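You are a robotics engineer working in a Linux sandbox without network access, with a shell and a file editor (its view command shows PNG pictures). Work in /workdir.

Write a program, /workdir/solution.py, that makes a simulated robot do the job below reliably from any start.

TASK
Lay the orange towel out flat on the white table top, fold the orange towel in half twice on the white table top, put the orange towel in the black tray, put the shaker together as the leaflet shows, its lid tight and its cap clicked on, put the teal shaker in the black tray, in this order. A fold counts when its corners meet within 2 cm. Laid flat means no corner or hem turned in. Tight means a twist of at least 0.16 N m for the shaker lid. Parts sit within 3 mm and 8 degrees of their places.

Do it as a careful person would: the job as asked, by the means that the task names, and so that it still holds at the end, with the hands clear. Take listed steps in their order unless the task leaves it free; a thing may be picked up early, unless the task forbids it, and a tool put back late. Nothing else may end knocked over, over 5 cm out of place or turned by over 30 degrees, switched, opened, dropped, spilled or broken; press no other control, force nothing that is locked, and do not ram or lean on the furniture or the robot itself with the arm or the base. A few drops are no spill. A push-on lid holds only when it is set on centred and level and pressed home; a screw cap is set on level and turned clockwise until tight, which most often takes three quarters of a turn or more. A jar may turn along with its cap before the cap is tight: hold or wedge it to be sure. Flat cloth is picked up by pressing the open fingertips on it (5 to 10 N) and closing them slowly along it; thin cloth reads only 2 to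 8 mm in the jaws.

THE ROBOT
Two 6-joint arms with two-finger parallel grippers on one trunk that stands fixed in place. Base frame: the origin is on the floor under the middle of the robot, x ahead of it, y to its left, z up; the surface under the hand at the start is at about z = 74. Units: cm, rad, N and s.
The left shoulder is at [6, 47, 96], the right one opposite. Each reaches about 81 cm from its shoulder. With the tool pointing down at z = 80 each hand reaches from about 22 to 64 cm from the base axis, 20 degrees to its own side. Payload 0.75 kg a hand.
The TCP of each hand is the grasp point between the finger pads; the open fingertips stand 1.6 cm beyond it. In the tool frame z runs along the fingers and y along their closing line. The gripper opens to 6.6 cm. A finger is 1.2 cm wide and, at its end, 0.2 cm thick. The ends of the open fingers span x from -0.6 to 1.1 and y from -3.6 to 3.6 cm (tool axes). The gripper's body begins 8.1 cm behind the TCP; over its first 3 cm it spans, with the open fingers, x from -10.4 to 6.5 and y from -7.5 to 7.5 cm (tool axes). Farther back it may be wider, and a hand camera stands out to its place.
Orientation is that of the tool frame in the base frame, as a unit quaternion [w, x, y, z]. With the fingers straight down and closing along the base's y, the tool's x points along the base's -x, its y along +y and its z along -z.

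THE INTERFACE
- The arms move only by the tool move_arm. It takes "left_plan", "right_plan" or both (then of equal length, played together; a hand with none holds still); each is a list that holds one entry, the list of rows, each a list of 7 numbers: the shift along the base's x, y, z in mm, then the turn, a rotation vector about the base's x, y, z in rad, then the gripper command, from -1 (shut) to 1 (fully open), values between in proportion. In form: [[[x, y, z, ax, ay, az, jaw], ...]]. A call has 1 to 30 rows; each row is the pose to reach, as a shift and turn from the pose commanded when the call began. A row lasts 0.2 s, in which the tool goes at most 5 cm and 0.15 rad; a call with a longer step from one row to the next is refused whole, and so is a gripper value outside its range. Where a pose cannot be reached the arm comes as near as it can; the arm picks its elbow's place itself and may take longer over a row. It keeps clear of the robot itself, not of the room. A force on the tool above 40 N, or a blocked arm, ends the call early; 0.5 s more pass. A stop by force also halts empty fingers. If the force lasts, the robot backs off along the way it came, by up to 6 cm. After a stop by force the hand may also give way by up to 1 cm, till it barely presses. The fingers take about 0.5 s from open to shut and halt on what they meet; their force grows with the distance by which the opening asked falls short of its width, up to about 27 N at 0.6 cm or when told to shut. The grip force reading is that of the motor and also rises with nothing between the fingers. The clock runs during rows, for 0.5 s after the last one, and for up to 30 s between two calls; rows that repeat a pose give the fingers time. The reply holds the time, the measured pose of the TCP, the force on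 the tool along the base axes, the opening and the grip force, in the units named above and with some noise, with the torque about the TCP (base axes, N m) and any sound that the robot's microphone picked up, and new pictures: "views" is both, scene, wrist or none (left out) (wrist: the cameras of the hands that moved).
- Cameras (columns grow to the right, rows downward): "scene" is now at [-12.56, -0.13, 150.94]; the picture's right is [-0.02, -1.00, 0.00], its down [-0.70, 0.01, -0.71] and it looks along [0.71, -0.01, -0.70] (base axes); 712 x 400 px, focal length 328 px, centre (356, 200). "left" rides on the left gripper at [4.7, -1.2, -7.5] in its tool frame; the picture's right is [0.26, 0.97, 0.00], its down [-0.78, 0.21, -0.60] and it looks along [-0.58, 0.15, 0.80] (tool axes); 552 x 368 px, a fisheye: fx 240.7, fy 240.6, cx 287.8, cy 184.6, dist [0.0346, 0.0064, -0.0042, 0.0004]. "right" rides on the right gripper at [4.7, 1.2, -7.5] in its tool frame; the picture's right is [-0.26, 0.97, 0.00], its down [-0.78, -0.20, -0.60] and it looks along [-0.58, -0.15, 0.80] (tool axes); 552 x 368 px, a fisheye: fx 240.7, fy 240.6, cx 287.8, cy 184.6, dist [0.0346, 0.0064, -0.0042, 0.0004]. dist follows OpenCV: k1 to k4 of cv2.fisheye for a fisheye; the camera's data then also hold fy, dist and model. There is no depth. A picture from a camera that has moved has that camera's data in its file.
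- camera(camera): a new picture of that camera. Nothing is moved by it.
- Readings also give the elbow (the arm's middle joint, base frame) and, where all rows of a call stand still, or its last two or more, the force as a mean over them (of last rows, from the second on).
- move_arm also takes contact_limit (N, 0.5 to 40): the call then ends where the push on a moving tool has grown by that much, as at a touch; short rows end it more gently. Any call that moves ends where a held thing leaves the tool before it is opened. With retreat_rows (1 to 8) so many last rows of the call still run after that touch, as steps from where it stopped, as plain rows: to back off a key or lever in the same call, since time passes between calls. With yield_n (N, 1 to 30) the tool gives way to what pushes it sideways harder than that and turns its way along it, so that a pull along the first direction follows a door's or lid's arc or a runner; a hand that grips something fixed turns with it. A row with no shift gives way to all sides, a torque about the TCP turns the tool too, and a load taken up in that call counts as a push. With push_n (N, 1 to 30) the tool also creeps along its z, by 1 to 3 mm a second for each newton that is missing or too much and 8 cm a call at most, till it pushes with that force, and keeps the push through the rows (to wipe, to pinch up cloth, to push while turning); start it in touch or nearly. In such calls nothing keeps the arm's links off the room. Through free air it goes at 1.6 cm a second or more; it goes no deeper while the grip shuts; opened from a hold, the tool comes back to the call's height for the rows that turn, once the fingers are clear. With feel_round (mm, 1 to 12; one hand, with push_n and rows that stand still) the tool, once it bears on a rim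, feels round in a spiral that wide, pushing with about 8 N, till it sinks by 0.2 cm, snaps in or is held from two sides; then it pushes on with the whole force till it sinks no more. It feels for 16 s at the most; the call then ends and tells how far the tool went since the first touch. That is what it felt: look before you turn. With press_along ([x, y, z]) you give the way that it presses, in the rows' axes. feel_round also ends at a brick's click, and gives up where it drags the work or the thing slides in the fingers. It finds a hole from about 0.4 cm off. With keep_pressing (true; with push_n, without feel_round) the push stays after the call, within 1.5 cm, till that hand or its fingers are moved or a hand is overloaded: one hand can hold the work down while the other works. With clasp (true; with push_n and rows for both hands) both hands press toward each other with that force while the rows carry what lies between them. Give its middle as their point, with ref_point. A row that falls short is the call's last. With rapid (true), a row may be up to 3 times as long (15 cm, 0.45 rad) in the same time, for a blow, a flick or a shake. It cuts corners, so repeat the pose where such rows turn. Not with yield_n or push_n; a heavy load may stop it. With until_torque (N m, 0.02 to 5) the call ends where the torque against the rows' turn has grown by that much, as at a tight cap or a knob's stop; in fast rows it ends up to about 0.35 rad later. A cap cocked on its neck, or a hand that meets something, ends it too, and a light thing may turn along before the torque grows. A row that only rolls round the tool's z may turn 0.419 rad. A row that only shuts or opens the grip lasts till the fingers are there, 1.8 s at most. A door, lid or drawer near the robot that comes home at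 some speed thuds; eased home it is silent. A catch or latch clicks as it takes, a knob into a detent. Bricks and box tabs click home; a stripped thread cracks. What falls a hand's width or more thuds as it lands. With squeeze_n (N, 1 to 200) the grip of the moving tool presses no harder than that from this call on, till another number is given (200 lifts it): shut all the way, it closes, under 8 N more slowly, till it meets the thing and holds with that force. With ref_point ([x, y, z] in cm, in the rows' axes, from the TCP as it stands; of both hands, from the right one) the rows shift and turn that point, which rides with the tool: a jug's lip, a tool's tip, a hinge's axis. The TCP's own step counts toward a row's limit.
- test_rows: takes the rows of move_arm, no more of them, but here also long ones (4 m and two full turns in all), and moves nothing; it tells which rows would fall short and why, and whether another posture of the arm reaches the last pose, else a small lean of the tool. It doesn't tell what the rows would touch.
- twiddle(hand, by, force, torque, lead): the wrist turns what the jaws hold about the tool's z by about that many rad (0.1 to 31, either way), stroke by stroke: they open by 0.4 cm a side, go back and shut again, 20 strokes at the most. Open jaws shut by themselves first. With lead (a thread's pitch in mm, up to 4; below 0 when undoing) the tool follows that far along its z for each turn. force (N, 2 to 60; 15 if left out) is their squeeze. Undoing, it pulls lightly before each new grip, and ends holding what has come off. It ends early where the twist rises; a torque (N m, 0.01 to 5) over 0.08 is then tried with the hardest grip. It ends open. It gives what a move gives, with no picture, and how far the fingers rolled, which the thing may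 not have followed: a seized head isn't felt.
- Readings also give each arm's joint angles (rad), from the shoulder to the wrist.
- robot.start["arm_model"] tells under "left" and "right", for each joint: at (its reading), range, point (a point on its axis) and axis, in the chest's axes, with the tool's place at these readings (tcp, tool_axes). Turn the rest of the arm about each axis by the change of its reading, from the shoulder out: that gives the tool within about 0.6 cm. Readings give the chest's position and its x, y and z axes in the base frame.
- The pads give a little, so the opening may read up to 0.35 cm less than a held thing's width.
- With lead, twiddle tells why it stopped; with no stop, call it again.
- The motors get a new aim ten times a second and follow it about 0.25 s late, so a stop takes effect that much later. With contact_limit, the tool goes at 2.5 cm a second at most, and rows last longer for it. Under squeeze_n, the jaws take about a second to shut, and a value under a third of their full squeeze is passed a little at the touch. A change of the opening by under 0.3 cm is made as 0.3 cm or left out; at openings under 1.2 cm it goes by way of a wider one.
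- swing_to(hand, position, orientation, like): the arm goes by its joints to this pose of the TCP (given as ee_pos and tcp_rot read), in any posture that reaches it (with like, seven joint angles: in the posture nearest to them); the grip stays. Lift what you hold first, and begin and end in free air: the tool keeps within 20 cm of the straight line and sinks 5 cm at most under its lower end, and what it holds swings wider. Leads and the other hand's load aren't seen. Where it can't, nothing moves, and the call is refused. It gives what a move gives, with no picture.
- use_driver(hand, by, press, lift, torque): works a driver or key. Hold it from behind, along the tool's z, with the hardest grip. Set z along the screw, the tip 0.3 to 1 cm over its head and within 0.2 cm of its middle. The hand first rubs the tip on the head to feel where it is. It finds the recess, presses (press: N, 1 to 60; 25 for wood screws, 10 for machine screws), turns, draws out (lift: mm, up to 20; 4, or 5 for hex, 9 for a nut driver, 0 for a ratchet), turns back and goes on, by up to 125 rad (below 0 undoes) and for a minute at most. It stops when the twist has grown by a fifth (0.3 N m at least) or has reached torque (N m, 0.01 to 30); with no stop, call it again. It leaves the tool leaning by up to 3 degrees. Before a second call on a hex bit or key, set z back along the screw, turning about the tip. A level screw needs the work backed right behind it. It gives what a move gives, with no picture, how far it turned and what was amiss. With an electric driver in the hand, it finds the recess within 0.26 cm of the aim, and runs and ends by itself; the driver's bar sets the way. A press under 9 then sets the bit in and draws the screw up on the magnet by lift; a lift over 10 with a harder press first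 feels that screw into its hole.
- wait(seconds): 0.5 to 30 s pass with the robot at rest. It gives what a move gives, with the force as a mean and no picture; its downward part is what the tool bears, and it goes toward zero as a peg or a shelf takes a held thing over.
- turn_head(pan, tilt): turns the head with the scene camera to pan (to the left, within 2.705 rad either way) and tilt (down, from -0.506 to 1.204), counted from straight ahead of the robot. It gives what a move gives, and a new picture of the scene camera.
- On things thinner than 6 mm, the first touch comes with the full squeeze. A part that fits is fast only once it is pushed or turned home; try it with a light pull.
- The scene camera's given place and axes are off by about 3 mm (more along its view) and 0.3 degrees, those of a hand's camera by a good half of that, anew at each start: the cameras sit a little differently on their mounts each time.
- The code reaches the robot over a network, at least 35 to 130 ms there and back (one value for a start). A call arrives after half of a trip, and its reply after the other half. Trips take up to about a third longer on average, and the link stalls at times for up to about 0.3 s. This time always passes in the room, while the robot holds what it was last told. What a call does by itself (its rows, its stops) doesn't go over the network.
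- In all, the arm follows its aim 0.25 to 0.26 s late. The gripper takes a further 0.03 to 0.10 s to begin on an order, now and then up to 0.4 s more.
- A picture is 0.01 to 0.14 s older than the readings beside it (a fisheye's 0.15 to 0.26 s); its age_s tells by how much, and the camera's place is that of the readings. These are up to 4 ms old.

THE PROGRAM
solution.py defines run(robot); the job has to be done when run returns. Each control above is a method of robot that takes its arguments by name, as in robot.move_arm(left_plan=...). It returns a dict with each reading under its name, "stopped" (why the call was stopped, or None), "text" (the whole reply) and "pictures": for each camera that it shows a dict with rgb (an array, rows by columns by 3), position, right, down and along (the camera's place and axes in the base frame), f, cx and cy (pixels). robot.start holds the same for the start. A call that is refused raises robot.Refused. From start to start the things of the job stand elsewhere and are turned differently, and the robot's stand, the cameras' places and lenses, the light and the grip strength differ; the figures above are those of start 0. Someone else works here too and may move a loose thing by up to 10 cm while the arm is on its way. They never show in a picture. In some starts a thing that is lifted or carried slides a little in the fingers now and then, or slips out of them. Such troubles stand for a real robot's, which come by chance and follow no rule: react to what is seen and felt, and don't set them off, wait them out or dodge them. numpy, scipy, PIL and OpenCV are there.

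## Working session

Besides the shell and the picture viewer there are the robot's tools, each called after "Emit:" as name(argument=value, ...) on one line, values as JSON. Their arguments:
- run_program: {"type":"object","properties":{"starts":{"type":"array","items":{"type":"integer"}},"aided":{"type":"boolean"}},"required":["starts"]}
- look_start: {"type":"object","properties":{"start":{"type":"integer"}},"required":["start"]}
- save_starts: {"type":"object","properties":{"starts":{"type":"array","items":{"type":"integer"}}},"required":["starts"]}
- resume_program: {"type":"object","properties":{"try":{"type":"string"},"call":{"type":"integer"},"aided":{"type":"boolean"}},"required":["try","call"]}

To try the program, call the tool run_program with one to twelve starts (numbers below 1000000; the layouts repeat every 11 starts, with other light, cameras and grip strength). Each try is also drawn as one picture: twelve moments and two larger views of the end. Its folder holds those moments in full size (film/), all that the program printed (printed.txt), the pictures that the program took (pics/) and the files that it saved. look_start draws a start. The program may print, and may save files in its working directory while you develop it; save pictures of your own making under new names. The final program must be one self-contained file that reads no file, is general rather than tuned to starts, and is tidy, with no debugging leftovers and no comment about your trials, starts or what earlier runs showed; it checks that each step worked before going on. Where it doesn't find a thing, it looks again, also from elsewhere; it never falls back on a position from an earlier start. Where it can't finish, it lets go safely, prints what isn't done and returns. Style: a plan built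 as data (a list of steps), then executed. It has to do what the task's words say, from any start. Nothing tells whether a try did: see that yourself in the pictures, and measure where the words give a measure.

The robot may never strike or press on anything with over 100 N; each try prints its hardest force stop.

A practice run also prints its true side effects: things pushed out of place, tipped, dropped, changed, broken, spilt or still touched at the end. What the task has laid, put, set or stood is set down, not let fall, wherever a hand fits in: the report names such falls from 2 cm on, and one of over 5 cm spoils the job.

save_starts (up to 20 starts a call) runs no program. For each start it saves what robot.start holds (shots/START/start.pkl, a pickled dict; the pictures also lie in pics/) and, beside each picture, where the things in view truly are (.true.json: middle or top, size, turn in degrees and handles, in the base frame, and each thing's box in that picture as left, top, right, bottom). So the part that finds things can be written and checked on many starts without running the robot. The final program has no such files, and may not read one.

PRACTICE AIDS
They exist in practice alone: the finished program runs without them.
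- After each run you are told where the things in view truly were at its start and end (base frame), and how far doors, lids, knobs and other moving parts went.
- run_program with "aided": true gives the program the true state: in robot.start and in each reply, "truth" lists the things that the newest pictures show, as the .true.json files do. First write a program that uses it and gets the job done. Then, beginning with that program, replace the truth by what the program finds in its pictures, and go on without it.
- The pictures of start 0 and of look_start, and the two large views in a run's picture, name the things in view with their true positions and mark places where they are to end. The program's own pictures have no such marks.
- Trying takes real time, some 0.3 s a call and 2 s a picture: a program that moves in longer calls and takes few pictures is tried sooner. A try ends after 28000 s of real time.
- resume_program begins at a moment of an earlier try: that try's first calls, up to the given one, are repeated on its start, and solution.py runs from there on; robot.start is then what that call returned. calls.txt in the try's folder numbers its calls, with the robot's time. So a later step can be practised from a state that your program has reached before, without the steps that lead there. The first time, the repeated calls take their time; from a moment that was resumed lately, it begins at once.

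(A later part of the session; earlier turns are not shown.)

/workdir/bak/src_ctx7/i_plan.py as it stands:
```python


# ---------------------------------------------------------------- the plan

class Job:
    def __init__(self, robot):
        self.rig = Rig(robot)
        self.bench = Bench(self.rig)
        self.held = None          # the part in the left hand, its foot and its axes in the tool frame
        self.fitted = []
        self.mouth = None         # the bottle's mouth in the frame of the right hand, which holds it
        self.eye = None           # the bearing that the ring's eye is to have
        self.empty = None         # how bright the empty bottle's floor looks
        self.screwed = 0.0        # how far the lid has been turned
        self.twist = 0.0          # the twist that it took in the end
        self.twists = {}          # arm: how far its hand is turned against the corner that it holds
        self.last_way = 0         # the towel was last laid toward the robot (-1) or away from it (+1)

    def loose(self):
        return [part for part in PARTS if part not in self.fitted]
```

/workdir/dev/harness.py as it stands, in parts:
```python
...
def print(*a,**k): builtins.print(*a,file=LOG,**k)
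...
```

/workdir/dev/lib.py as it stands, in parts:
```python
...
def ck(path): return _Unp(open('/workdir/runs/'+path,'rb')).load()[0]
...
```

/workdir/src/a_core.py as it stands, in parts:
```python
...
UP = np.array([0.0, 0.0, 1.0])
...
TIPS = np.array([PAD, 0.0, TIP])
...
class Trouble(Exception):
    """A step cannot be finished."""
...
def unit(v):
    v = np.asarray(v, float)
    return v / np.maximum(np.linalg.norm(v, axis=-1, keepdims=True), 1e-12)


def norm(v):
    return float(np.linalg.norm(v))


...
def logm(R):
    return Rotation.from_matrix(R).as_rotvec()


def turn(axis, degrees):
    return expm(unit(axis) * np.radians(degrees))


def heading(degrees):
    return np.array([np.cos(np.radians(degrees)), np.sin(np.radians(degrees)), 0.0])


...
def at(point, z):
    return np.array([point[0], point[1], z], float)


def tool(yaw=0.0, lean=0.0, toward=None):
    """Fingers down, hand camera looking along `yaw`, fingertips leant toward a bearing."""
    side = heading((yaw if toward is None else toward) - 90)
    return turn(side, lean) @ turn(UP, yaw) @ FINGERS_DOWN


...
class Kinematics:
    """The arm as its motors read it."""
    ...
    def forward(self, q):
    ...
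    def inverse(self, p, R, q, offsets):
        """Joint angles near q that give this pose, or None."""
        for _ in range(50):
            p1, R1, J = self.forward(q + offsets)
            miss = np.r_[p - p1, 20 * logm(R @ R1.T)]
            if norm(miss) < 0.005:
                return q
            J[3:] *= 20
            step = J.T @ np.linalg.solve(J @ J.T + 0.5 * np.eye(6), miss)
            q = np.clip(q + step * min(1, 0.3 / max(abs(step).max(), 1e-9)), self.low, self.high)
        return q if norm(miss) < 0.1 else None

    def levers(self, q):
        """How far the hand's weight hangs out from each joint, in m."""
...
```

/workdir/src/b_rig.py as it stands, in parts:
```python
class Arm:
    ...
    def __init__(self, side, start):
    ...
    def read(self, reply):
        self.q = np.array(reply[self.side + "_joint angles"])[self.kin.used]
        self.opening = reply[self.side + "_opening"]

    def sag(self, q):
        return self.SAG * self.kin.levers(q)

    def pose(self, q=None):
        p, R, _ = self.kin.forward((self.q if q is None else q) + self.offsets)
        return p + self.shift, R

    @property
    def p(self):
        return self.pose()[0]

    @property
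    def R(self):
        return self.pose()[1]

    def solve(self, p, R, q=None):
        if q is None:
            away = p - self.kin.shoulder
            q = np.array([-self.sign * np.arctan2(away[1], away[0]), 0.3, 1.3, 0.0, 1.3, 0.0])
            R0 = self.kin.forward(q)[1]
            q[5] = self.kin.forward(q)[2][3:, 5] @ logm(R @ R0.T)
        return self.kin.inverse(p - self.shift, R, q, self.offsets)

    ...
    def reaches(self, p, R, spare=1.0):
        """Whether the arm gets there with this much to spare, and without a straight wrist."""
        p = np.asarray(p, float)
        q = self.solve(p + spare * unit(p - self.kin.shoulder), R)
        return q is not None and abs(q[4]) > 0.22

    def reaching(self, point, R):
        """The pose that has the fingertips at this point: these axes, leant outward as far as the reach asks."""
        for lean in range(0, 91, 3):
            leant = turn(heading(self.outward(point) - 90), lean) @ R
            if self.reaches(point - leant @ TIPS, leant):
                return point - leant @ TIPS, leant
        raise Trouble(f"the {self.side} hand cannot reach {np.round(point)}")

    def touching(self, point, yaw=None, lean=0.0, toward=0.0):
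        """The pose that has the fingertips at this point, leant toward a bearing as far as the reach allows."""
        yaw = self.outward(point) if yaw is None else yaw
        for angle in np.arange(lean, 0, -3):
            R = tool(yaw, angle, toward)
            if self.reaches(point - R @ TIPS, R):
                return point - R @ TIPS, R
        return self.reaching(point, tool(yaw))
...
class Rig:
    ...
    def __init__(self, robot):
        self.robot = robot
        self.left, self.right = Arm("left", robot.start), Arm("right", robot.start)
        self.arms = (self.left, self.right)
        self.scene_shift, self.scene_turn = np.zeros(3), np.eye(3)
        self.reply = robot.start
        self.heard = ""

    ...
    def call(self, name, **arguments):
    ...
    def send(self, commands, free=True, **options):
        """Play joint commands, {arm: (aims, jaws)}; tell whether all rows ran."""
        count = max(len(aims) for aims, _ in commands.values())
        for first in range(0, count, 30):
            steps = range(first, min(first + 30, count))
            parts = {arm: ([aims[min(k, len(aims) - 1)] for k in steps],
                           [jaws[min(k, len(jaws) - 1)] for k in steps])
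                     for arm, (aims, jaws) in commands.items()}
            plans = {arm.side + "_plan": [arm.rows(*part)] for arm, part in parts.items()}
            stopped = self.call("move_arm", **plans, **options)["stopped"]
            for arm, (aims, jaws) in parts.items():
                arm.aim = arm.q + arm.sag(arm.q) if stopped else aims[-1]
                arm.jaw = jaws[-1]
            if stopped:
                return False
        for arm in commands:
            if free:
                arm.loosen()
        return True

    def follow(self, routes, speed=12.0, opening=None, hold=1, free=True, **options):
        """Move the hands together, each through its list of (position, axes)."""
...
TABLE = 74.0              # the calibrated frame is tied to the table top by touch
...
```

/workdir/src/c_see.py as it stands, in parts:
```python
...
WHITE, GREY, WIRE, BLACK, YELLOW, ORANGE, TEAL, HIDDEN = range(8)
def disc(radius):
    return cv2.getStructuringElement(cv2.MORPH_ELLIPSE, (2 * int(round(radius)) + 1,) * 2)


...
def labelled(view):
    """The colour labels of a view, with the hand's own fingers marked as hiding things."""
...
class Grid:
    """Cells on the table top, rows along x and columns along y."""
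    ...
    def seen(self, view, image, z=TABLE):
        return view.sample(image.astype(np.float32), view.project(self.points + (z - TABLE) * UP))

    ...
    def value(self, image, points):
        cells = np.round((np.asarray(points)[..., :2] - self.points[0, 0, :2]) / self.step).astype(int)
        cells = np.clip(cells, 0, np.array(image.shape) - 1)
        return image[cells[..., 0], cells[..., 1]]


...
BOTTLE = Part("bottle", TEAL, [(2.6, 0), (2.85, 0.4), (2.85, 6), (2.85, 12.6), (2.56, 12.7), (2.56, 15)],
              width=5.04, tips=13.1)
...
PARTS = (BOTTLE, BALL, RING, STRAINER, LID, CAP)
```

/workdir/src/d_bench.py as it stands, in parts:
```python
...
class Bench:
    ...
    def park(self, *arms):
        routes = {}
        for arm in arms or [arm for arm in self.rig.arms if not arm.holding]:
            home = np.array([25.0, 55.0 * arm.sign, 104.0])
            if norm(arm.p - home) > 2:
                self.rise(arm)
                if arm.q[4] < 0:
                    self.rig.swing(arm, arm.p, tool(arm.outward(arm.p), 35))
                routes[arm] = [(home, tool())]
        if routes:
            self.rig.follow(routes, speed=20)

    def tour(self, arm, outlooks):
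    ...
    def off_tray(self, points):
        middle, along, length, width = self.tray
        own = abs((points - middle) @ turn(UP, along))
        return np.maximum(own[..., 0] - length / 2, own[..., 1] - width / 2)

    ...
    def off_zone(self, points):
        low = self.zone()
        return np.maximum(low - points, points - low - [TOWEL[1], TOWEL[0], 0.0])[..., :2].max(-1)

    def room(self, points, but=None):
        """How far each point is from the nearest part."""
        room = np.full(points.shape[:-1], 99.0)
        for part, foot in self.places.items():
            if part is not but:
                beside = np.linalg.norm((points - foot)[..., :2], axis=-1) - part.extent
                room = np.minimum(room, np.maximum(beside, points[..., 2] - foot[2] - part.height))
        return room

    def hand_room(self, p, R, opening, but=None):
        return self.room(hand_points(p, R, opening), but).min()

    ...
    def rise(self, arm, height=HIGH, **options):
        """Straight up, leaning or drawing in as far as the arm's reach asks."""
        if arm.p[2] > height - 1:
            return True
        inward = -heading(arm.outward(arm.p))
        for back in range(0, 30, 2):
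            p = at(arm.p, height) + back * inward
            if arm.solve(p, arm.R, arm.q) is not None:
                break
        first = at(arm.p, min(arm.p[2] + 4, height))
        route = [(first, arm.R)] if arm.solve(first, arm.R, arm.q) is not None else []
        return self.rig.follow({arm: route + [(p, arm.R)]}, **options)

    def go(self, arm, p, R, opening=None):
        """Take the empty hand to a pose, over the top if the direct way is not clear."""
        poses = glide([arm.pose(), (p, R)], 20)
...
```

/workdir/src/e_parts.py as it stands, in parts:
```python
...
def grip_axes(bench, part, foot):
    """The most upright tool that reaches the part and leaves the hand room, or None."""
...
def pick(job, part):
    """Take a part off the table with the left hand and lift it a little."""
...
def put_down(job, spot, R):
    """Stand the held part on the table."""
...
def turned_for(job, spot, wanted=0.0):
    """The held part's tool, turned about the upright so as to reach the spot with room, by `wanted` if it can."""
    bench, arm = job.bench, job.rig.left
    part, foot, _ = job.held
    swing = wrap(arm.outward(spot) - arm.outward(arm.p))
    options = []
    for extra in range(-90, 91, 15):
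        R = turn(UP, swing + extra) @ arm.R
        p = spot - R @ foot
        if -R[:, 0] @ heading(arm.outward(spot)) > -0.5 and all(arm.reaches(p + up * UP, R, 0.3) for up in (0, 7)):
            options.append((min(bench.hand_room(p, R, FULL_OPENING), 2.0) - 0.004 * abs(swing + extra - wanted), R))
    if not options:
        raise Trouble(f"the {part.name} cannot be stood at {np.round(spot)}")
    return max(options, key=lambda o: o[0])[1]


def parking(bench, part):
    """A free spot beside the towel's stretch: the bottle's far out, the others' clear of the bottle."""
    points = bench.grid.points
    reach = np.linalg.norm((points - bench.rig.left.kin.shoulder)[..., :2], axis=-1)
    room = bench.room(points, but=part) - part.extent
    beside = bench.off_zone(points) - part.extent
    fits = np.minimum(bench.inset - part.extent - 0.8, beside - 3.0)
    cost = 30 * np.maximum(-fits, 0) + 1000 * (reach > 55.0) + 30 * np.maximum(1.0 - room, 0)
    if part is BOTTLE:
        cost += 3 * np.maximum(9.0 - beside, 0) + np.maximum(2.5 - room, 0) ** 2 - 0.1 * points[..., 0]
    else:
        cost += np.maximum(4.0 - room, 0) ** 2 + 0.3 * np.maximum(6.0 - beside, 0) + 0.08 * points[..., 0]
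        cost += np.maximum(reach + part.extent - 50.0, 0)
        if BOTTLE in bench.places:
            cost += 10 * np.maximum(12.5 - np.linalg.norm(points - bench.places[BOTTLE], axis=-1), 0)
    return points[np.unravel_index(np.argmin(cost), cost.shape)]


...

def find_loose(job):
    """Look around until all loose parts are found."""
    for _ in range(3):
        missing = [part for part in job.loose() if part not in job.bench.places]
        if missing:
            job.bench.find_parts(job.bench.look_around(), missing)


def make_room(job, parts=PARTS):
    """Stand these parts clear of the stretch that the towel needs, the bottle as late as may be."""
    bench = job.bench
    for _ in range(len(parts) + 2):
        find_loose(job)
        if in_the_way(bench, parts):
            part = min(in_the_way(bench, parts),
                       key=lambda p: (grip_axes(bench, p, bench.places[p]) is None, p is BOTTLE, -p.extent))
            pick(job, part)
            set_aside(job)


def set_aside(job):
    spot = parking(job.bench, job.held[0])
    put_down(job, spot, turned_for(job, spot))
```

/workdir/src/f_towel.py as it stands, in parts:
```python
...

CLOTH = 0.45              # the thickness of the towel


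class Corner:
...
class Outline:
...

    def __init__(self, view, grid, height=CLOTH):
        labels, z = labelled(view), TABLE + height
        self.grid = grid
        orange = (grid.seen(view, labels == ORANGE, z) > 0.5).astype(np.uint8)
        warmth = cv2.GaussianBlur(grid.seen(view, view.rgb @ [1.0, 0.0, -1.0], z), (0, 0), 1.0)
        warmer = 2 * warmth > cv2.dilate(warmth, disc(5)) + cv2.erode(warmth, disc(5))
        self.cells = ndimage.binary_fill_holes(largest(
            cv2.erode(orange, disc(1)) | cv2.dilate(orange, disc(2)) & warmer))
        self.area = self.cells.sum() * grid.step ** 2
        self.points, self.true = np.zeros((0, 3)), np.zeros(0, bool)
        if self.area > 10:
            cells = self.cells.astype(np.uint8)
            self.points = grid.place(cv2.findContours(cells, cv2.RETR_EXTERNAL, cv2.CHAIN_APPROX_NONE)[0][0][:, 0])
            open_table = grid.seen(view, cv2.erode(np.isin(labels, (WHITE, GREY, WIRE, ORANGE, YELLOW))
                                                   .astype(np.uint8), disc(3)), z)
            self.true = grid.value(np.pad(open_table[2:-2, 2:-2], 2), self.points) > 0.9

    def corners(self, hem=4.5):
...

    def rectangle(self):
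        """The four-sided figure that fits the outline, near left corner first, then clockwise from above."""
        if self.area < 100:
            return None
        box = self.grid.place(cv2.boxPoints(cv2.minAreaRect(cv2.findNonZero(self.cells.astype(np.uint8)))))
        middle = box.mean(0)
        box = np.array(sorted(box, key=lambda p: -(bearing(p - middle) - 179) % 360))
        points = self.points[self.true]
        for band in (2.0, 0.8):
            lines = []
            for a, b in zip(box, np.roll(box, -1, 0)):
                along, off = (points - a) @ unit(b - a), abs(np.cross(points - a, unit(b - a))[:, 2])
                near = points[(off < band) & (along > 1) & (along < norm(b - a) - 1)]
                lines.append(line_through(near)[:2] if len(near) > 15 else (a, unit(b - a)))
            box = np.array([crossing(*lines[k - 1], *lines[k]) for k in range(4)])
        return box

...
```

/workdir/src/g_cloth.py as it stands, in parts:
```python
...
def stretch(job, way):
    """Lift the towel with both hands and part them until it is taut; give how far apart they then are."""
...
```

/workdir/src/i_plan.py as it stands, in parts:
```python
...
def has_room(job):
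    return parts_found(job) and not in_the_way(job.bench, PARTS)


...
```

```bash
cd /workdir; python3 - <<'E'
L=[l.split() for l in open('/workdir/runs/046_start16/calls.txt')]
t=0;out=[]
for l in L[:275]:
    d=float(l[1])-t; t=float(l[1])
    if d>3.5: out.append('%s%s:%.0f'%(l[0],l[3][0],d))
print(' '.join(out))
E
grep "CHECK\|^>> " runs/046_start16/log.txt | awk '{print $1,$2,$3,$4,$5}' | cut -c1-40 | sed 's/\[\[.*//' | head -24 | tr '\n' '|'; sed -n '/^def stow_shaker/,$p' src/h_shaker.py
```

```text
1m:4 5m:4 9m:4 11m:6 17m:4 19m:4 24m:6 26m:4 37m:4 38m:14 45m:4 46m:6 53m:4 60m:4 62m:6 72m:4 79m:4 98m:6 105m:4 118m:5 128m:36 133m:5 136m:7 140m:7 144m:5 149m:10 153m:5 169m:4 171m:6 172m:4 178m:5 181m:5 186m:5 190m:5 199m:4 201m:7 213m:5 214m:5 225m:4 238m:5 242m:4 250m:5 252m:5 254m:4 262m:4 268m:4 273m:6
>> calibrate c61 shaker [46.9|CHECK calibrate True c61 t133|>> make_room c124 shaker [59.8|CHECK make_room True c124 t237|>> pinch_up c135 |>> trail c143 |>> pinch_up c151 |>> stretch c166 |>> before_let_go c173 |>> let_go c176 |>> lay_tips c180 |>> pinch_up c188 |>> stretch c198 |>> before_let_go c203 |>> let_go c206 |>> spread c211 |CHECK spread True c211 t447|>> pinch_up c223 |>> before_let_go c232 |>> let_go c235 |>> fold_lengthwise c240 |CHECK fold_lengthwise False c240 t495|>> pinch_up c249 |>> before_let_go c263 |def stow_shaker(job):
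    """Carry the shaker by its body to the free end of the tray."""
    rig, bench, arm = job.rig, job.bench, job.rig.right

    def carry_along(points):
        going = rig.follow({arm: [side_pose(arm, point, grasp) for point in points]}, speed=7)
        bench.places[BOTTLE] = at(arm.p + PAD * arm.R[:, 0], TABLE)
        if not going or not has_bottle(job):
            raise Trouble("the shaker slipped from the fingers")

    bench.park()
    if not has_bottle(job):
        hold_bottle(job)
    start = at(arm.p + PAD * arm.R[:, 0], TABLE)
    open_round_bottle(job)
    rig.settle(arm, *side_pose(arm, start, CHEST), speed=3, within=0.15)
    if not clasp_bottle(job):
        raise Trouble("the right hand lost the shaker")
    T(job, 'regrip', 'ring')
    grasp, spot = arm.p[2] - TABLE, tray_spot(job)
    way = np.linspace(start, at(spot, TABLE), 13)
    carry_along(way + np.where(bench.off_tray(way) > 10, 1.5, 5.0)[:, None] * UP)
    T(job, 'over', 'ring')
    middle = bench.tray[0]
    again = tray_spot(job)
    if norm(bench.tray[0] - middle) > 2.5:
        spot = again
        carry_along([at(spot, TABLE + 5.0)])
    carry_along([spot + 1.0 * UP])
    rig.move(arm, *side_pose(arm, spot - 0.7 * UP, grasp), speed=2, free=False)
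    T(job, 'down', 'ring')
    release_bottle(job)


def shaker_in_tray(job):
    view, foot = job.rig.look(job.rig.right), job.bench.places[BOTTLE] + TRAY_FLOOR * UP
    foot = BOTTLE.fit(view, foot)[0]
    print('   stands', foot, BOTTLE.match(view, foot))
    job.bench.park()
    job.bench.find_tray(job.rig.scene())
    return min(BOTTLE.match(view, foot)) > 0.5 and job.bench.off_tray(foot) < -BOTTLE.radius


def drop_shaker(job):
    """Stand the shaker down if the right hand still holds it, and take that hand away."""
    arm = job.rig.right
    if has_bottle(job):
        foot = at(arm.p + PAD * arm.R[:, 0], TABLE)
        job.rig.move(arm, *side_pose(arm, foot, min(arm.p[2] - TABLE, CHEST - 0.7)), speed=2, free=False)
    release_bottle(job)
```

```bash
cd /workdir && cp -r src bak/src_ctx8a && python3 - <<'E'
import re
def sub(f,a,b,n=1):
    s=open(f).read(); assert s.count(a)>=1,(f,a); open(f,'w').write(s.replace(a,b) if n==0 else s.replace(a,b,n))
sub('src/a_core.py','return Rotation.from_matrix(R).as_rotvec()','return cv2.Rodrigues(np.asarray(R, float))[0].ravel()')
sub('src/b_rig.py','''        for _ in range(50):
            p1, R1, J = self.forward(q + offsets)
            miss = np.r_[p - p1, 20 * logm(R @ R1.T)]
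            if norm(miss) < 0.005:
                return q
            J[3:] *= 20
            step = J.T @ np.linalg.solve(J @ J.T + 0.5 * np.eye(6), miss)
            q = np.clip(q + step * min(1, 0.3 / max(abs(step).max(), 1e-9)), self.low, self.high)
''','''        for _ in range(50):
            p1, R1, J = self.forward(q + offsets)
            miss = np.concatenate([p - p1, 20 * logm(R @ R1.T)])
            if norm(miss) < 0.005:
                return q
            J[3:] *= 20
            step = J.T @ np.linalg.solve(J @ J.T + 0.5 * np.eye(6), miss)
            before, q = q, np.clip(q + step * min(1, 0.3 / max(abs(step).max(), 1e-9)), self.low, self.high)
            if norm(q - before) < 0.001 * min(norm(miss), 1):
                break
''')
sub('src/b_rig.py','''        """Whether the arm gets there with this much to spare, and without a straight wrist."""
        p = np.asarray(p, float)
        q = self.solve(p + spare * unit(p - self.kin.shoulder), R)
        return q is not None and abs(q[4]) > 0.22
''','''        """Whether the arm gets there with this much to spare, clear of the trunk and without a straight wrist."""
        p = np.asarray(p, float)
        beyond = spare * unit(p - self.kin.shoulder)
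        q = self.solve(p + beyond, R)
        if q is None or abs(q[4]) < 0.22:
            return False
        read_p, read_R, _ = self.kin.forward(q)
        wrist = read_p - beyond - 8.4 * read_R[:, 2]
        return wrist[0] > 25.2 or wrist[2] > 93.5
''')
sub('src/b_rig.py','''            stopped = self.call("move_arm", **plans, **options)["stopped"]
''','''            reply = self.call("move_arm", **plans, **options)
            stopped = reply["stopped"] or "robot's body" in reply["text"]
''')
sub('src/d_bench.py','''        route = [(first, arm.R)] if arm.solve(first, arm.R, arm.q) is not None else []
        return self.rig.follow({arm: route + [(p, arm.R)]}, **options)
''','''        route = [(first, arm.R)] if arm.solve(first, arm.R, arm.q) is not None else []
        if self.rig.follow({arm: route + [(p, arm.R)]}, **options):
            return True
        return self.rig.follow({arm: [(arm.p + [2.0, 0.0, 3.0], arm.R), (p, arm.R)]}, speed=8)
''')
sub('src/d_bench.py','''        if routes:
            self.rig.follow(routes, speed=20)
''','''        if routes and not self.rig.follow(routes, speed=20):
            self.rig.follow(routes, speed=10)
''')
E
sed -n '/^def tray_spot/,/^def stow_shaker/p' src/h_shaker.py; cat > tmp/ik.py <<'E'
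exec(open('dev/lib.py').read())
job=ck('046_start16/ck_make_room.pkl'); arm=job.rig.right
rng=np.random.default_rng(0); t=time.time(); r=[]
P=[(np.array([rng.uniform(28,66),rng.uniform(-45,25),rng.uniform(75,110)]),tool(rng.uniform(-120,160),rng.uniform(0,40),rng.uniform(-180,180))) for _ in range(600)]
r=[arm.solve(*p) is not None for p in P]; print(sum(r),time.time()-t)
ns={}; exec(''.join(open(f).read() for f in sorted(glob.glob('/workdir/bak/src_ctx8a/[ab]*.py'))),ns)
Kinematics.inverse=ns['Kinematics'].inverse; t=time.time()
r2=[arm.solve(*p) is not None for p in P]; print(sum(r2),time.time()-t,sum(a!=b for a,b in zip(r,r2)))
E
python3 tmp/ik.py
```

```text
def tray_spot(job):
    """The spot in the far half of the tray that lies clearest of its rim and of the towel."""
    bench, scene = job.bench, job.rig.scene()
    bench.follow_tray(scene)
    grid = Grid.around(bench.tray[0], 22, 0.25)
    towel = grid.seen(scene, labelled(scene) == ORANGE, TABLE + 2.5) > 0.5
    towel = cv2.morphologyEx(towel.astype(np.uint8), cv2.MORPH_OPEN, disc(2))
    room = np.minimum(ndimage.distance_transform_edt(1 - towel) * grid.step, -bench.off_tray(grid.points) - 1.0)
    own = (grid.points - bench.tray[0]) @ turn(UP, bench.tray[1])
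    score = np.where(own[..., 0] > 6, np.minimum(room, 5.5) + 0.02 * own[..., 0] - 0.01 * abs(own[..., 1]), -9)
    best = np.unravel_index(np.argmax(score), room.shape)
    print('   tray', bench.tray, 'spot', grid.points[best], room[best])
    return grid.points[best] + TRAY_FLOOR * UP


def stow_shaker(job):
275 3.4993896484375
275 4.31795597076416 0Traceback (most recent call last):
  File "<stdin>", line 5, in <module>
  File "<stdin>", line 3, in sub
AssertionError: ('src/b_rig.py', '        for _ in range(50):\n            p1, R1, J = self.forward(q + offsets)\n            miss = np.r_[p - p1, 20 * logm(R @ R1.T)]\n            if norm(miss) < 0.005:\n                return q\n            J[3:] *= 20\n            step = J.T @ np.linalg.solve(J @ J.T + 0.5 * np.eye(6), miss)\n            q = np.clip(q + step * min(1, 0.3 / max(abs(step).max(), 1e-9)), self.low, self.high)\n')
```

```bash
cd /workdir && grep -n "def inverse" -A16 src/*.py | cut -c1-140 | head -22; grep -n "^class \|^def " src/a_core.py | tail -4; tail -3 src/a_core.py
```

```text
src/a_core.py:153:    def inverse(self, p, R, q, offsets):
src/a_core.py-154-        """Joint angles near q that give this pose, or None."""
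src/a_core.py-155-        for _ in range(50):
src/a_core.py-156-            p1, R1, J = self.forward(q + offsets)
src/a_core.py-157-            miss = np.r_[p - p1, 20 * logm(R @ R1.T)]
src/a_core.py-158-            if norm(miss) < 0.005:
src/a_core.py-159-                return q
src/a_core.py-160-            J[3:] *= 20
src/a_core.py-161-            step = J.T @ np.linalg.solve(J @ J.T + 0.5 * np.eye(6), miss)
src/a_core.py-162-            q = np.clip(q + step * min(1, 0.3 / max(abs(step).max(), 1e-9)), self.low, self.high)
src/a_core.py-163-        return q if norm(miss) < 0.1 else None
src/a_core.py-164-
src/a_core.py-165-    def levers(self, q):
src/a_core.py-166-        """How far the hand's weight hangs out from each joint, in m."""
src/a_core.py-167-        _, R, J = self.forward(q)
src/a_core.py-168-        return (J[:3] + np.cross(J[3:].T, -12 * R[:, 2] - 2 * R[:, 0]).T)[2] / 100
67:def tool(yaw=0.0, lean=0.0, toward=None):
75:class View:
122:def camera_axes(picture):
129:class Kinematics:
        """How far the hand's weight hangs out from each joint, in m."""
        _, R, J = self.forward(q)
        return (J[:3] + np.cross(J[3:].T, -12 * R[:, 2] - 2 * R[:, 0]).T)[2] / 100
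```

```bash
cd /workdir && cat > dev/ed.py <<'E'
def sub(f,a,b,n=1):
    f='/workdir/src/'+f; s=open(f).read(); assert s.count(a)>=1,(f,a); open(f,'w').write(s.replace(a,b) if n==0 else s.replace(a,b,n))
def between(f,a,b,new):
    """Replace from the start of a up to (not including) b."""
    f='/workdir/src/'+f; s=open(f).read(); i=s.index(a); j=s.index(b,i+1) if b else len(s); open(f,'w').write(s[:i]+new+s[j:])
E
python3 - <<'E'
exec(open('/workdir/dev/ed.py').read())
sub('a_core.py','''            q = np.clip(q + step * min(1, 0.3 / max(abs(step).max(), 1e-9)), self.low, self.high)
''','''            before, q = q, np.clip(q + step * min(1, 0.3 / max(abs(step).max(), 1e-9)), self.low, self.high)
            if norm(q - before) < 0.001 * min(norm(miss), 1):
                break
''')
sub('b_rig.py','''        """Whether the arm gets there with this much to spare, and without a straight wrist."""
        p = np.asarray(p, float)
        q = self.solve(p + spare * unit(p - self.kin.shoulder), R)
        return q is not None and abs(q[4]) > 0.22
''','''        """Whether the arm gets there with this much to spare, clear of the trunk and without a straight wrist."""
        p = np.asarray(p, float)
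        beyond = spare * unit(p - self.kin.shoulder)
        q = self.solve(p + beyond, R)
        if q is None or abs(q[4]) < 0.22:
            return False
        read_p, read_R, _ = self.kin.forward(q)
        wrist = read_p - beyond - 8.4 * read_R[:, 2]
        return wrist[0] > 25.2 or wrist[2] > 93.5
''')
sub('b_rig.py','''            stopped = self.call("move_arm", **plans, **options)["stopped"]
''','''            reply = self.call("move_arm", **plans, **options)
            stopped = reply["stopped"] or "robot's body" in reply["text"]
''')
sub('d_bench.py','''        return self.rig.follow({arm: route + [(p, arm.R)]}, **options)
''','''        return (self.rig.follow({arm: route + [(p, arm.R)]}, **options)
                or self.rig.follow({arm: [(arm.p + [2.0, 0.0, 3.0], arm.R), (p, arm.R)]}, speed=8))
''')
sub('d_bench.py','''        if routes:
            self.rig.follow(routes, speed=20)
''','''        if routes and not self.rig.follow(routes, speed=20):
            self.rig.follow(routes, speed=10)
''')
E
python3 tmp/ik.py
```

```text
275 2.878394603729248
275 4.5944154262542725 0
```

```bash
cd /workdir && python3 - <<'E'
exec(open('/workdir/dev/ed.py').read())
between('e_parts.py','def parking(bench, part):','def find_loose','''def parking(bench, part, leaving=()):
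    """Free spots beside the towel's stretch, the best first: the bottle's far out, the others' clear of the bottle."""
    points = bench.grid.points[bench.inset > part.extent + 1.2]
    reach = np.linalg.norm((points - bench.rig.left.kin.shoulder)[..., :2], axis=-1)
    room = bench.room(points, but=(part, *leaving)) - part.extent
    beside = bench.off_zone(points) - part.extent
    cost = 30 * np.maximum(3.0 - beside, 0) + 60 * np.maximum(1.0 - room, 0)
    if part is BOTTLE:
        cost += 3 * np.maximum(9.0 - beside, 0) + np.maximum(2.5 - room, 0) ** 2 - 0.1 * points[:, 0]
        cost += 1000 * (reach > 57.0)
    else:
        cost += np.maximum(4.0 - room, 0) ** 2 + 0.3 * np.maximum(6.0 - beside, 0) + 0.08 * abs(points[:, 0] - 31)
        cost += 1000 * (reach > 55.0) + np.maximum(reach + part.extent - 50.0, 0)
        if BOTTLE in bench.places:
            cost += 10 * np.maximum(12.5 - np.linalg.norm(points - bench.places[BOTTLE], axis=-1), 0)
        if BOTTLE in in_the_way(bench, PARTS):
            kept = parking(bench, BOTTLE, in_the_way(bench, PARTS))[0]
            cost += 20 * np.maximum(part.extent + BOTTLE.radius + 1.5 - np.linalg.norm(points - kept, axis=-1), 0)
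    return points[np.argsort(cost)]


def in_the_way(bench, parts, share=1.0):
    """Those of the parts that lack this share of the distance which they are to keep from the towel's stretch."""
    return [part for part, foot in bench.places.items()
            if part in parts and bench.off_zone(foot) < part.radius + share * (7.0 if part is BOTTLE else 2.3)]


''')
between('e_parts.py','def make_room(job','','''def make_room(job, parts=PARTS):
    """Stand these parts clear of the stretch that the towel needs, the bottle as late as may be."""
    bench, parts = job.bench, list(parts)
    find_loose(job)
    while in_the_way(bench, parts):
        part = min(in_the_way(bench, parts),
                   key=lambda p: (grip_axes(bench, p, bench.places[p]) is None, p is BOTTLE, -p.extent))
        parts.remove(part)
        pick(job, part)
        set_aside(job)
        find_loose(job)


def set_aside(job):
    for spot in parking(job.bench, job.held[0])[:3000:25]:
        R = turned_for(job, spot)
        if R is not None:
            return put_down(job, spot, R)
    raise Trouble(f"there is no place for the {job.held[0].name}")
''')
sub('e_parts.py','''    if not options:
        raise Trouble(f"the {part.name} cannot be stood at {np.round(spot)}")
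    return max(options, key=lambda o: o[0])[1]
''','''    return max(options, key=lambda option: option[0], default=(0, None))[1]
''')
sub('e_parts.py','''so as to reach the spot with room, by `wanted` if it can."""''','''so as to reach the spot with room, or None.

    It turns by `wanted` if it can.
    """''')
sub('d_bench.py','''    def room(self, points, but=None):''','''    def room(self, points, but=()):''')
sub('d_bench.py','''            if part is not but:''','''            if part not in but:''')
sub('d_bench.py','''opening, but=None):''','''opening, but=()):''')
sub('i_plan.py','not in_the_way(job.bench, PARTS)','not in_the_way(job.bench, PARTS, 0.6)')
E
grep -n "but=\|turned_for\|make_room" src/*.py | cut -c1-170
```

```text
src/d_bench.py:150:    def room(self, points, but=()):
src/d_bench.py:159:    def hand_room(self, p, R, opening, but=()):
src/e_parts.py:30:                room = min(bench.hand_room(p + up * UP, R, FULL_OPENING, but=part) for up in (0, 4))
src/e_parts.py:122:def turned_for(job, spot, wanted=0.0):
src/e_parts.py:143:    room = bench.room(points, but=(part, *leaving)) - part.extent
src/e_parts.py:174:def make_room(job, parts=PARTS):
src/e_parts.py:189:        R = turned_for(job, spot)
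src/h_shaker.py:30:    make_room(job, PARTS[1:])
src/h_shaker.py:39:        put_down(job, spot, turned_for(job, spot, wanted))
src/h_shaker.py:143:        make_room(job, [part for part in job.loose() if part is not BOTTLE])
src/i_plan.py:56:    Step("clear a stretch of the table", make_room, has_room, drop_part, 12),
```

```bash
cd /workdir && sed -n 1,165p src/h_shaker.py
```

```text
# ---------------------------------------------------------------- building the shaker

# part: how high its foot is over the table where it meets the bottle, and where it sits
SEATS = {BALL: (15.0, 14.3), RING: (15.0, 12.75), STRAINER: (15.0, 14.2), LID: (15.1, 14.35), CAP: (18.35, 17.25)}
HOPS = [(0.0, 0)] * 2 + [(0.15, way) for way in (0, 180, 90, 270)] + [(0.3, way) for way in (45, 225, 135, 315)]
THREAD = (0.7, 9.4)       # the lid goes down by so many cm, in so many rad
TIGHT = 0.175             # N m
WAIST, CHEST = 7.0, 10.0  # how high the bottle is held while it is built, and while it is carried


def site(bench):
    """Where the shaker is built: the left hand reaches it from above, the right one from the side."""
    return zone_point(bench, 7.0, 8.0, 0.0)


def print_bearing(view, foot):
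    """The bearing at which the bottle's column of figures stands."""
    bearings, heights = bearing(view.p - foot) + np.arange(-66, 67), np.arange(2.05, 12.5, 0.1)
    wall = foot + BOTTLE.radius * np.array([heading(b) for b in bearings]) + heights[:, None, None] * UP
    red = view.sample(view.rgb[..., 0].astype(np.float32), view.project(wall))
    figures = np.cos(2 * np.pi * (heights - 3.1) / 2.09) @ (red - ndimage.gaussian_filter1d(red, 10, axis=0))
    return float(bearings[np.argmax(ndimage.gaussian_filter1d(figures, 13, mode="constant"))])


def stand_bottle(job):
    """Stand the bottle at the site, its figures turned to where the right hand will come from."""
    bench, spot = job.bench, site(job.bench)
    make_room(job, PARTS[1:])
    for _ in range(3):
        bench.park()
        scene, wanted = job.rig.scene(), 0.0
        if BOTTLE in bench.places and bench.spot_again(BOTTLE, scene) is not None:
            wanted = wrap(job.rig.right.outward(spot) + 170 - print_bearing(scene, bench.places[BOTTLE]))
            if at_site(job) and abs(wanted) < 35:
                return
        pick(job, BOTTLE)
        put_down(job, spot, turned_for(job, spot, wanted))


def at_site(job):
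    return BOTTLE in job.bench.places and norm(job.bench.places[BOTTLE] - site(job.bench)) < 3


def side_pose(arm, foot, height, back=0.0):
    """The hand lying nearly level, round the bottle's body or so far short of it."""
    outward = arm.outward(foot)
    R = tool(outward, 80 - 1.7 * np.clip(height - WAIST, 0, 3))
    return foot + height * UP - PAD * R[:, 0] - back * heading(outward), R


def hold_bottle(job):
    """Take the standing bottle from the side with the right hand, and press it onto the table."""
    rig, bench, arm = job.rig, job.bench, job.rig.right
    for _ in range(4):
        find_bottle(job)
        foot = bench.places[BOTTLE]
        if arm.q[4] > 0:
            bench.go(arm, side_pose(arm, foot, 23, 11)[0], tool(arm.outward(foot), 35), opening=FULL_OPENING)
            rig.swing(arm, *side_pose(arm, foot, 23, 11))
        for back in (8, 8, 4):
            rig.settle(arm, *side_pose(arm, foot, WAIST, back), within=0.15)
            view = rig.look(arm)
            before, foot = foot, bench.spot_again(BOTTLE, view)
            print('   right sees', foot, foot is not None and BOTTLE.match(view, foot))
            if foot is None or back == 4 and norm(foot - before) > 1.0:
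                break
            if back == 8:
                job.eye = print_bearing(view, foot) + 78.5
        else:
            rig.settle(arm, *side_pose(arm, foot, WAIST), within=0.15, speed=4)
            if clasp_bottle(job):
                rig.steer(arm, arm.bearing_down(6.0), 4)
                return
        release_bottle(job)
        bench.park(arm)
    raise Trouble("the right hand does not get hold of the bottle")


def find_bottle(job):
    bench = job.bench
    if BOTTLE not in bench.places or LID not in job.fitted and bench.spot_again(BOTTLE, job.rig.scene()) is None:
        if not bench.find_parts(bench.look_around(), [BOTTLE]):
            raise Trouble("the bottle is not to be found")


def clasp_bottle(job):
    job.rig.grip([job.rig.right], 0.0, rows=5, squeeze_n=200)
    return has_bottle(job)


def has_bottle(job):
    return job.rig.right.holding and abs(job.rig.right.opening - 2 * BOTTLE.radius) < 0.4


def open_round_bottle(job):
    rig, arm = job.rig, job.rig.right
    rig.steer(arm, arm.bearing_down(0.0), 3)
    rig.grip([arm], FULL_OPENING, rows=6)


def release_bottle(job):
    arm = job.rig.right
    open_round_bottle(job)
    job.rig.move(arm, arm.p - 7 * heading(arm.outward(arm.p)), speed=5)


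def bottle_foot(job):
    """The table point under the mouth of the held bottle."""
    return at(job.rig.right.p + job.rig.right.R @ job.mouth, TABLE)


def seat_of(job, part):
    """How high the part's foot is once it is on."""
    sunk = THREAD[0] * min(job.screwed / THREAD[1], 1.0) if part is LID else 0.0
    return 0.0 if part is BOTTLE else SEATS[part][1] - sunk


def look_from_above(job, height=BOTTLE.height):
    """The left hand's view of the bottle's top, from where it brings the parts."""
    arm, foot = job.rig.left, job.bench.places[BOTTLE]
    R = tool(arm.outward(foot))
    job.bench.go(arm, foot + (height + 2.5) * UP - R @ TIPS, R, opening=FULL_OPENING)
    return job.rig.look(arm)


def look_inside(job):
    """How bright the bottle's floor is, seen straight down its mouth, against the table."""
    arm, foot = job.rig.left, bottle_foot(job)
    R = tool(arm.outward(foot) + 80)
    job.bench.go(arm, foot + 27.5 * UP - R @ (arm.camera_p - [0.8, 0, 0]), R)
    view = job.rig.look(arm)
    green = view.rgb[..., 1].astype(np.float32)
    floor = foot + 2 * UP + np.linspace(0.3, 1.8, 8)[:, None, None] * Part.CIRCLE
    return float(view.sample(green, view.project(floor)).mean() / np.median(green[labelled(view) == WHITE]))


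def steady_bottle(job):
    """Have the right hand hold the bottle, and the left hand's camera find its top."""
    bench, right = job.bench, job.rig.right
    if not has_bottle(job):
        make_room(job, [part for part in job.loose() if part is not BOTTLE])
        bench.park()
        hold_bottle(job)
    elif job.fitted[-1:] == [STRAINER]:       # it hides the mouth, and lies in it with some play
        return
    top = next(part for part in (LID, STRAINER, BOTTLE) if part in job.fitted + [BOTTLE])
    foot = seat_of(job, top)
    view = look_from_above(job, foot + top.height)
    seen = top.fit(view, bench.places[BOTTLE] + foot * UP, reach=0.8, fine=0.01)[0]
    print('   top', top.name, seen, top.match(view, seen))
    if top.match(view, seen)[0] < 0.6:
        raise Trouble("the bottle's top is not to be made out")
    bench.places[BOTTLE] = at(seen, TABLE)
    job.mouth = right.R.T @ (at(seen, TABLE + BOTTLE.height) - right.p)


def sight_held(job, adopt=True):
    """Find how the part sits between the fingers: the view, its foot, and by how much it has tipped."""
    arm, (part, foot, axes) = job.rig.left, job.held
    view, (p, R) = job.rig.look(arm), arm.pose()
    shifts = np.c_[R.T, np.zeros((3, 3))]
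    tipping = np.r_[-np.cross(0.3 * R[:, 1], part.tips * UP), 0.3 * R[:, 1]]
    plain = part.fit(view, p + R @ foot, R @ axes, shifts[:2], reach=0.7, fine=0.01)
```

```bash
cd /workdir && for s in 046_start12 046_start16 046_start20 046_start13 045_start0 044_start0; do echo == $s; awk '/CHECK fold_len/{p=1} p{print} /CHECK fold_cross/{if(p)exit}' runs/$s/log.txt | grep "^>> pinch_up\|^>> before\|^>> let_go\|  K " | tail -9 | sed 's/ sides.*//; s/^ *//' | cut -c1-130; done
```

```text
== 046_start12
>> pinch_up c497 [[32.2, 19.7, 74.8], [28.1, -22.6, 74.6], [31.0, -23.7, 74.5], [31.4, 19.2, 74.5]] 0.51 76.0 open 3.54 0.0
>> pinch_up c510 [[32.2, 19.7, 74.8], [28.7, -22.5, 74.6], [31.6, -23.3, 74.4], [31.4, 19.2, 74.5]] 0.5 76.0 open 3.54 0.0
>> pinch_up c523 [[32.2, 19.8, 74.8], [32.6, -21.2, 80.8], [33.5, -20.6, 78.8], [31.4, 19.2, 74.5]] 0.47 80.8 open 3.54 0.67
K [28.32 -1.02] reach 18.80 excess 2.16
K [28.39 -1.13] reach 18.80 excess 1.07
K [28.23 -1.02] reach 19.76 excess 0.70
K [28.25 -0.8 ] reach 20.39 excess -0.01
>> before_let_go c535 [[29.4, -0.1, 75.0], [31.8, 1.5, 76.8], [32.6, -1.7, 78.2], [28.6, -0.7, 74.6]] 0.24 81.0 open 3.54 0.5
>> let_go c538 [[29.4, -0.1, 74.8], [30.9, 2.1, 74.7], [33.0, -0.1, 78.0], [28.6, -0.7, 74.5]] 0.26 79.8 open 3.54 3.97
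== 046_start16
>> pinch_up c249 [[27.8, 19.3, 74.3], [32.1, -23.8, 78.4], [31.3, -22.8, 78.9], [24.9, 18.6, 75.1]] 0.48 79.1 open 3.46 0.49
K [24.82 -3.99] reach 18.80 excess 5.09
K [24.89 -3.96] reach 18.80 excess 0.99
K [24.85 -3.95] reach 19.69 excess 0.98
K [24.93 -3.93] reach 20.57 excess 0.85
K [24.88 -3.94] reach 21.34 excess -0.42
>> before_let_go c263 [[28.0, -2.5, 74.3], [26.1, -3.3, 77.3], [25.2, -2.7, 77.1], [25.3, -3.2, 75.1]] 0.26 78.3 open 3.46 0.43
>> let_go c266 [[28.0, -2.5, 74.3], [25.4, -3.4, 76.1], [25.0, -2.3, 75.5], [25.2, -3.1, 74.8]] 0.27 77.5 open 3.46 3.96
== 046_start20
>> pinch_up c328 [[29.6, 18.4, 74.5], [34.2, -25.3, 77.2], [32.1, -24.1, 77.8], [30.8, 18.6, 75.3]] 0.49 78.7 open 3.48 0.52
K [30.44 -2.09] reach 18.80 excess 2.92
K [30.41 -2.1 ] reach 18.80 excess 0.15
>> before_let_go c336 [[30.0, -1.5, 74.3], [31.7, -3.8, 77.4], [29.9, -3.5, 76.3], [31.0, -0.8, 75.3]] 0.27 78.1 open 3.48 0.55
>> let_go c339 [[30.0, -1.5, 74.3], [31.2, -3.3, 76.4], [29.8, -3.4, 75.5], [31.0, -0.8, 75.6]] 0.27 77.8 open 3.48 4.03
== 046_start13
>> pinch_up c383 [[38.8, 18.1, 75.7], [41.0, -23.0, 79.6], [35.0, -25.3, 76.4], [32.0, 17.6, 74.3]] 0.47 79.6 open 3.47 0.77
K [34.28 -3.81] reach 18.80 excess 6.09
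K [34.14 -3.91] reach 18.80 excess 0.91
K [34.23 -3.88] reach 19.62 excess 0.83
K [34.11 -3.79] reach 20.36 excess 0.53
K [34.27 -3.84] reach 20.84 excess -0.00
>> before_let_go c397 [[41.0, -3.1, 75.6], [41.1, -4.3, 79.2], [35.6, -3.9, 76.5], [34.2, -3.4, 74.3]] 0.25 79.7 open 3.47 0.75
>> let_go c400 [[40.9, -3.1, 75.4], [41.3, -1.4, 76.3], [35.6, -3.6, 75.3], [34.1, -3.3, 74.3]] 0.25 78.7 open 3.47 3.98
== 045_start0
>> pinch_up c300 [[29.9, 19.8, 74.4], [33.0, -24.0, 76.7], [32.8, -22.8, 77.9], [30.4, 19.8, 76.2]] 0.5 79.0 open 3.55 0.49
K [30.15 -0.68] reach 18.80 excess 4.96
K [30.18 -0.61] reach 18.80 excess 1.39
K [30.2  -0.59] reach 20.05 excess 0.14
>> before_let_go c310 [[29.8, 0.0, 74.3], [30.9, -1.1, 77.7], [30.9, -0.6, 76.9], [30.3, 0.1, 76.1]] 0.27 78.3 open 3.55 0.5
>> let_go c313 [[29.8, 0.0, 74.3], [30.3, -0.5, 76.6], [30.6, -0.1, 75.9], [29.9, 0.2, 75.7]] 0.27 77.2 open 3.55 3.98
== 044_start0
>> pinch_up c300 [[28.7, 19.4, 74.3], [34.3, -24.4, 74.8], [32.5, -22.6, 78.3], [29.1, 19.9, 75.0]] 0.5 79.1 open 3.46 0.47
K [29.91 -0.41] reach 18.80 excess 5.67
K [29.81 -0.39] reach 18.80 excess 1.95
K [29.92 -0.32] reach 20.30 excess 0.28
K [29.83 -0.39] reach 20.55 excess 0.26
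K [30.07 -0.36] reach 20.79 excess 0.24
>> before_let_go c314 [[29.8, 0.9, 74.3], [30.3, 0.2, 78.3], [30.3, 1.3, 77.4], [30.1, 1.5, 75.1]] 0.27 79.5 open 3.46 0.45
>> let_go c317 [[29.8, 1.1, 74.3], [29.5, 0.9, 76.3], [29.9, 2.1, 75.5], [30.1, 1.6, 74.9]] 0.27 77.6 open 3.46 4.0
```

```bash
cd /workdir && python3 - <<'E'
exec(open('/workdir/dev/ed.py').read())
sub('e_parts.py','but=part) for up','but=(part,)) for up')
sub('h_shaker.py','''        put_down(job, spot, turned_for(job, spot, wanted))
''','''        R = turned_for(job, spot, wanted)
        if R is None:
            raise Trouble("the bottle cannot be stood where the shaker is to be built")
        put_down(job, spot, R)
''')
between('b_rig.py','    def reaching(self, point, R):','    @property\n    def tips','''    def reaching(self, point, R):
        """The pose that has the fingertips at this point: these axes, or leant less or outward as the reach asks."""
        lean, axis = np.degrees(np.arccos(np.clip(-R[2, 2], -1, 1))), np.cross(UP, R[:, 2])
        upright, outward = turn(axis, lean) @ R, heading(self.outward(point) - 90)
        for leant in itertools.chain((turn(axis, less) @ R for less in np.arange(0, lean, 3)),
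                                     (turn(outward, more) @ upright for more in range(0, 91, 3))):
            if self.reaches(point - leant @ TIPS, leant):
                return point - leant @ TIPS, leant
        raise Trouble(f"the {self.side} hand cannot reach {np.round(point)}")

    def touching(self, point, yaw=None, lean=0.0, toward=0.0):
        """The pose that has the fingertips at this point, leant toward a bearing as far as the reach allows."""
        return self.reaching(point, tool(self.outward(point) if yaw is None else yaw, lean, toward))

''')
# ---- outlines
sub('f_towel.py','''    def __init__(self, view, grid, height=CLOTH):
        labels, z = labelled(view), TABLE + height
''','''    def __init__(self, bench, view, grid=WORK, height=CLOTH):
        labels, z = labelled(view), TABLE + height
''')
sub('f_towel.py','''            open_table = grid.seen(view, cv2.erode(np.isin(labels, (WHITE, GREY, WIRE, ORANGE, YELLOW))
                                                   .astype(np.uint8), disc(3)), z)
            self.true = grid.value(np.pad(open_table[2:-2, 2:-2], 2), self.points) > 0.9
''','''            on_table, on_tray = (grid.seen(view, cv2.erode(np.isin(labels, hiding, invert=True).astype(np.uint8), disc(3)), z)
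                                 for hiding in ((BLACK, TEAL, HIDDEN), (TEAL, HIDDEN)))
            in_sight = np.where(bench.off_tray(grid.points) < 1.5, on_tray, on_table)
            self.true = grid.value(np.pad(in_sight[2:-2, 2:-2], 2), self.points) > 0.9
''')
sub('f_towel.py','''CLOTH = 0.45              # the thickness of the towel
''','''CLOTH = 0.45              # the thickness of the towel
WORK = Grid((22, 80), (-62, 42), 0.2)
''')
sub('f_towel.py','''    def rectangle(self):''','''    def edge(self, point, way):
        """Where the outline ends this way, on the line through this point; None if that is not seen."""
        points = self.points[self.true] - at(point, TABLE)
        along = points @ way
        along = along[(abs(np.cross(points, way)[:, 2]) < 1.2) & (abs(along) < 4)]
        return at(point, TABLE) + np.percentile(along, 80) * way if len(along) > 4 else None

    def rectangle(self):''')
E
grep -n "Outline(" src/*.py dev/common.py | cut -c1-60 | wc -l
```

```text
9
```

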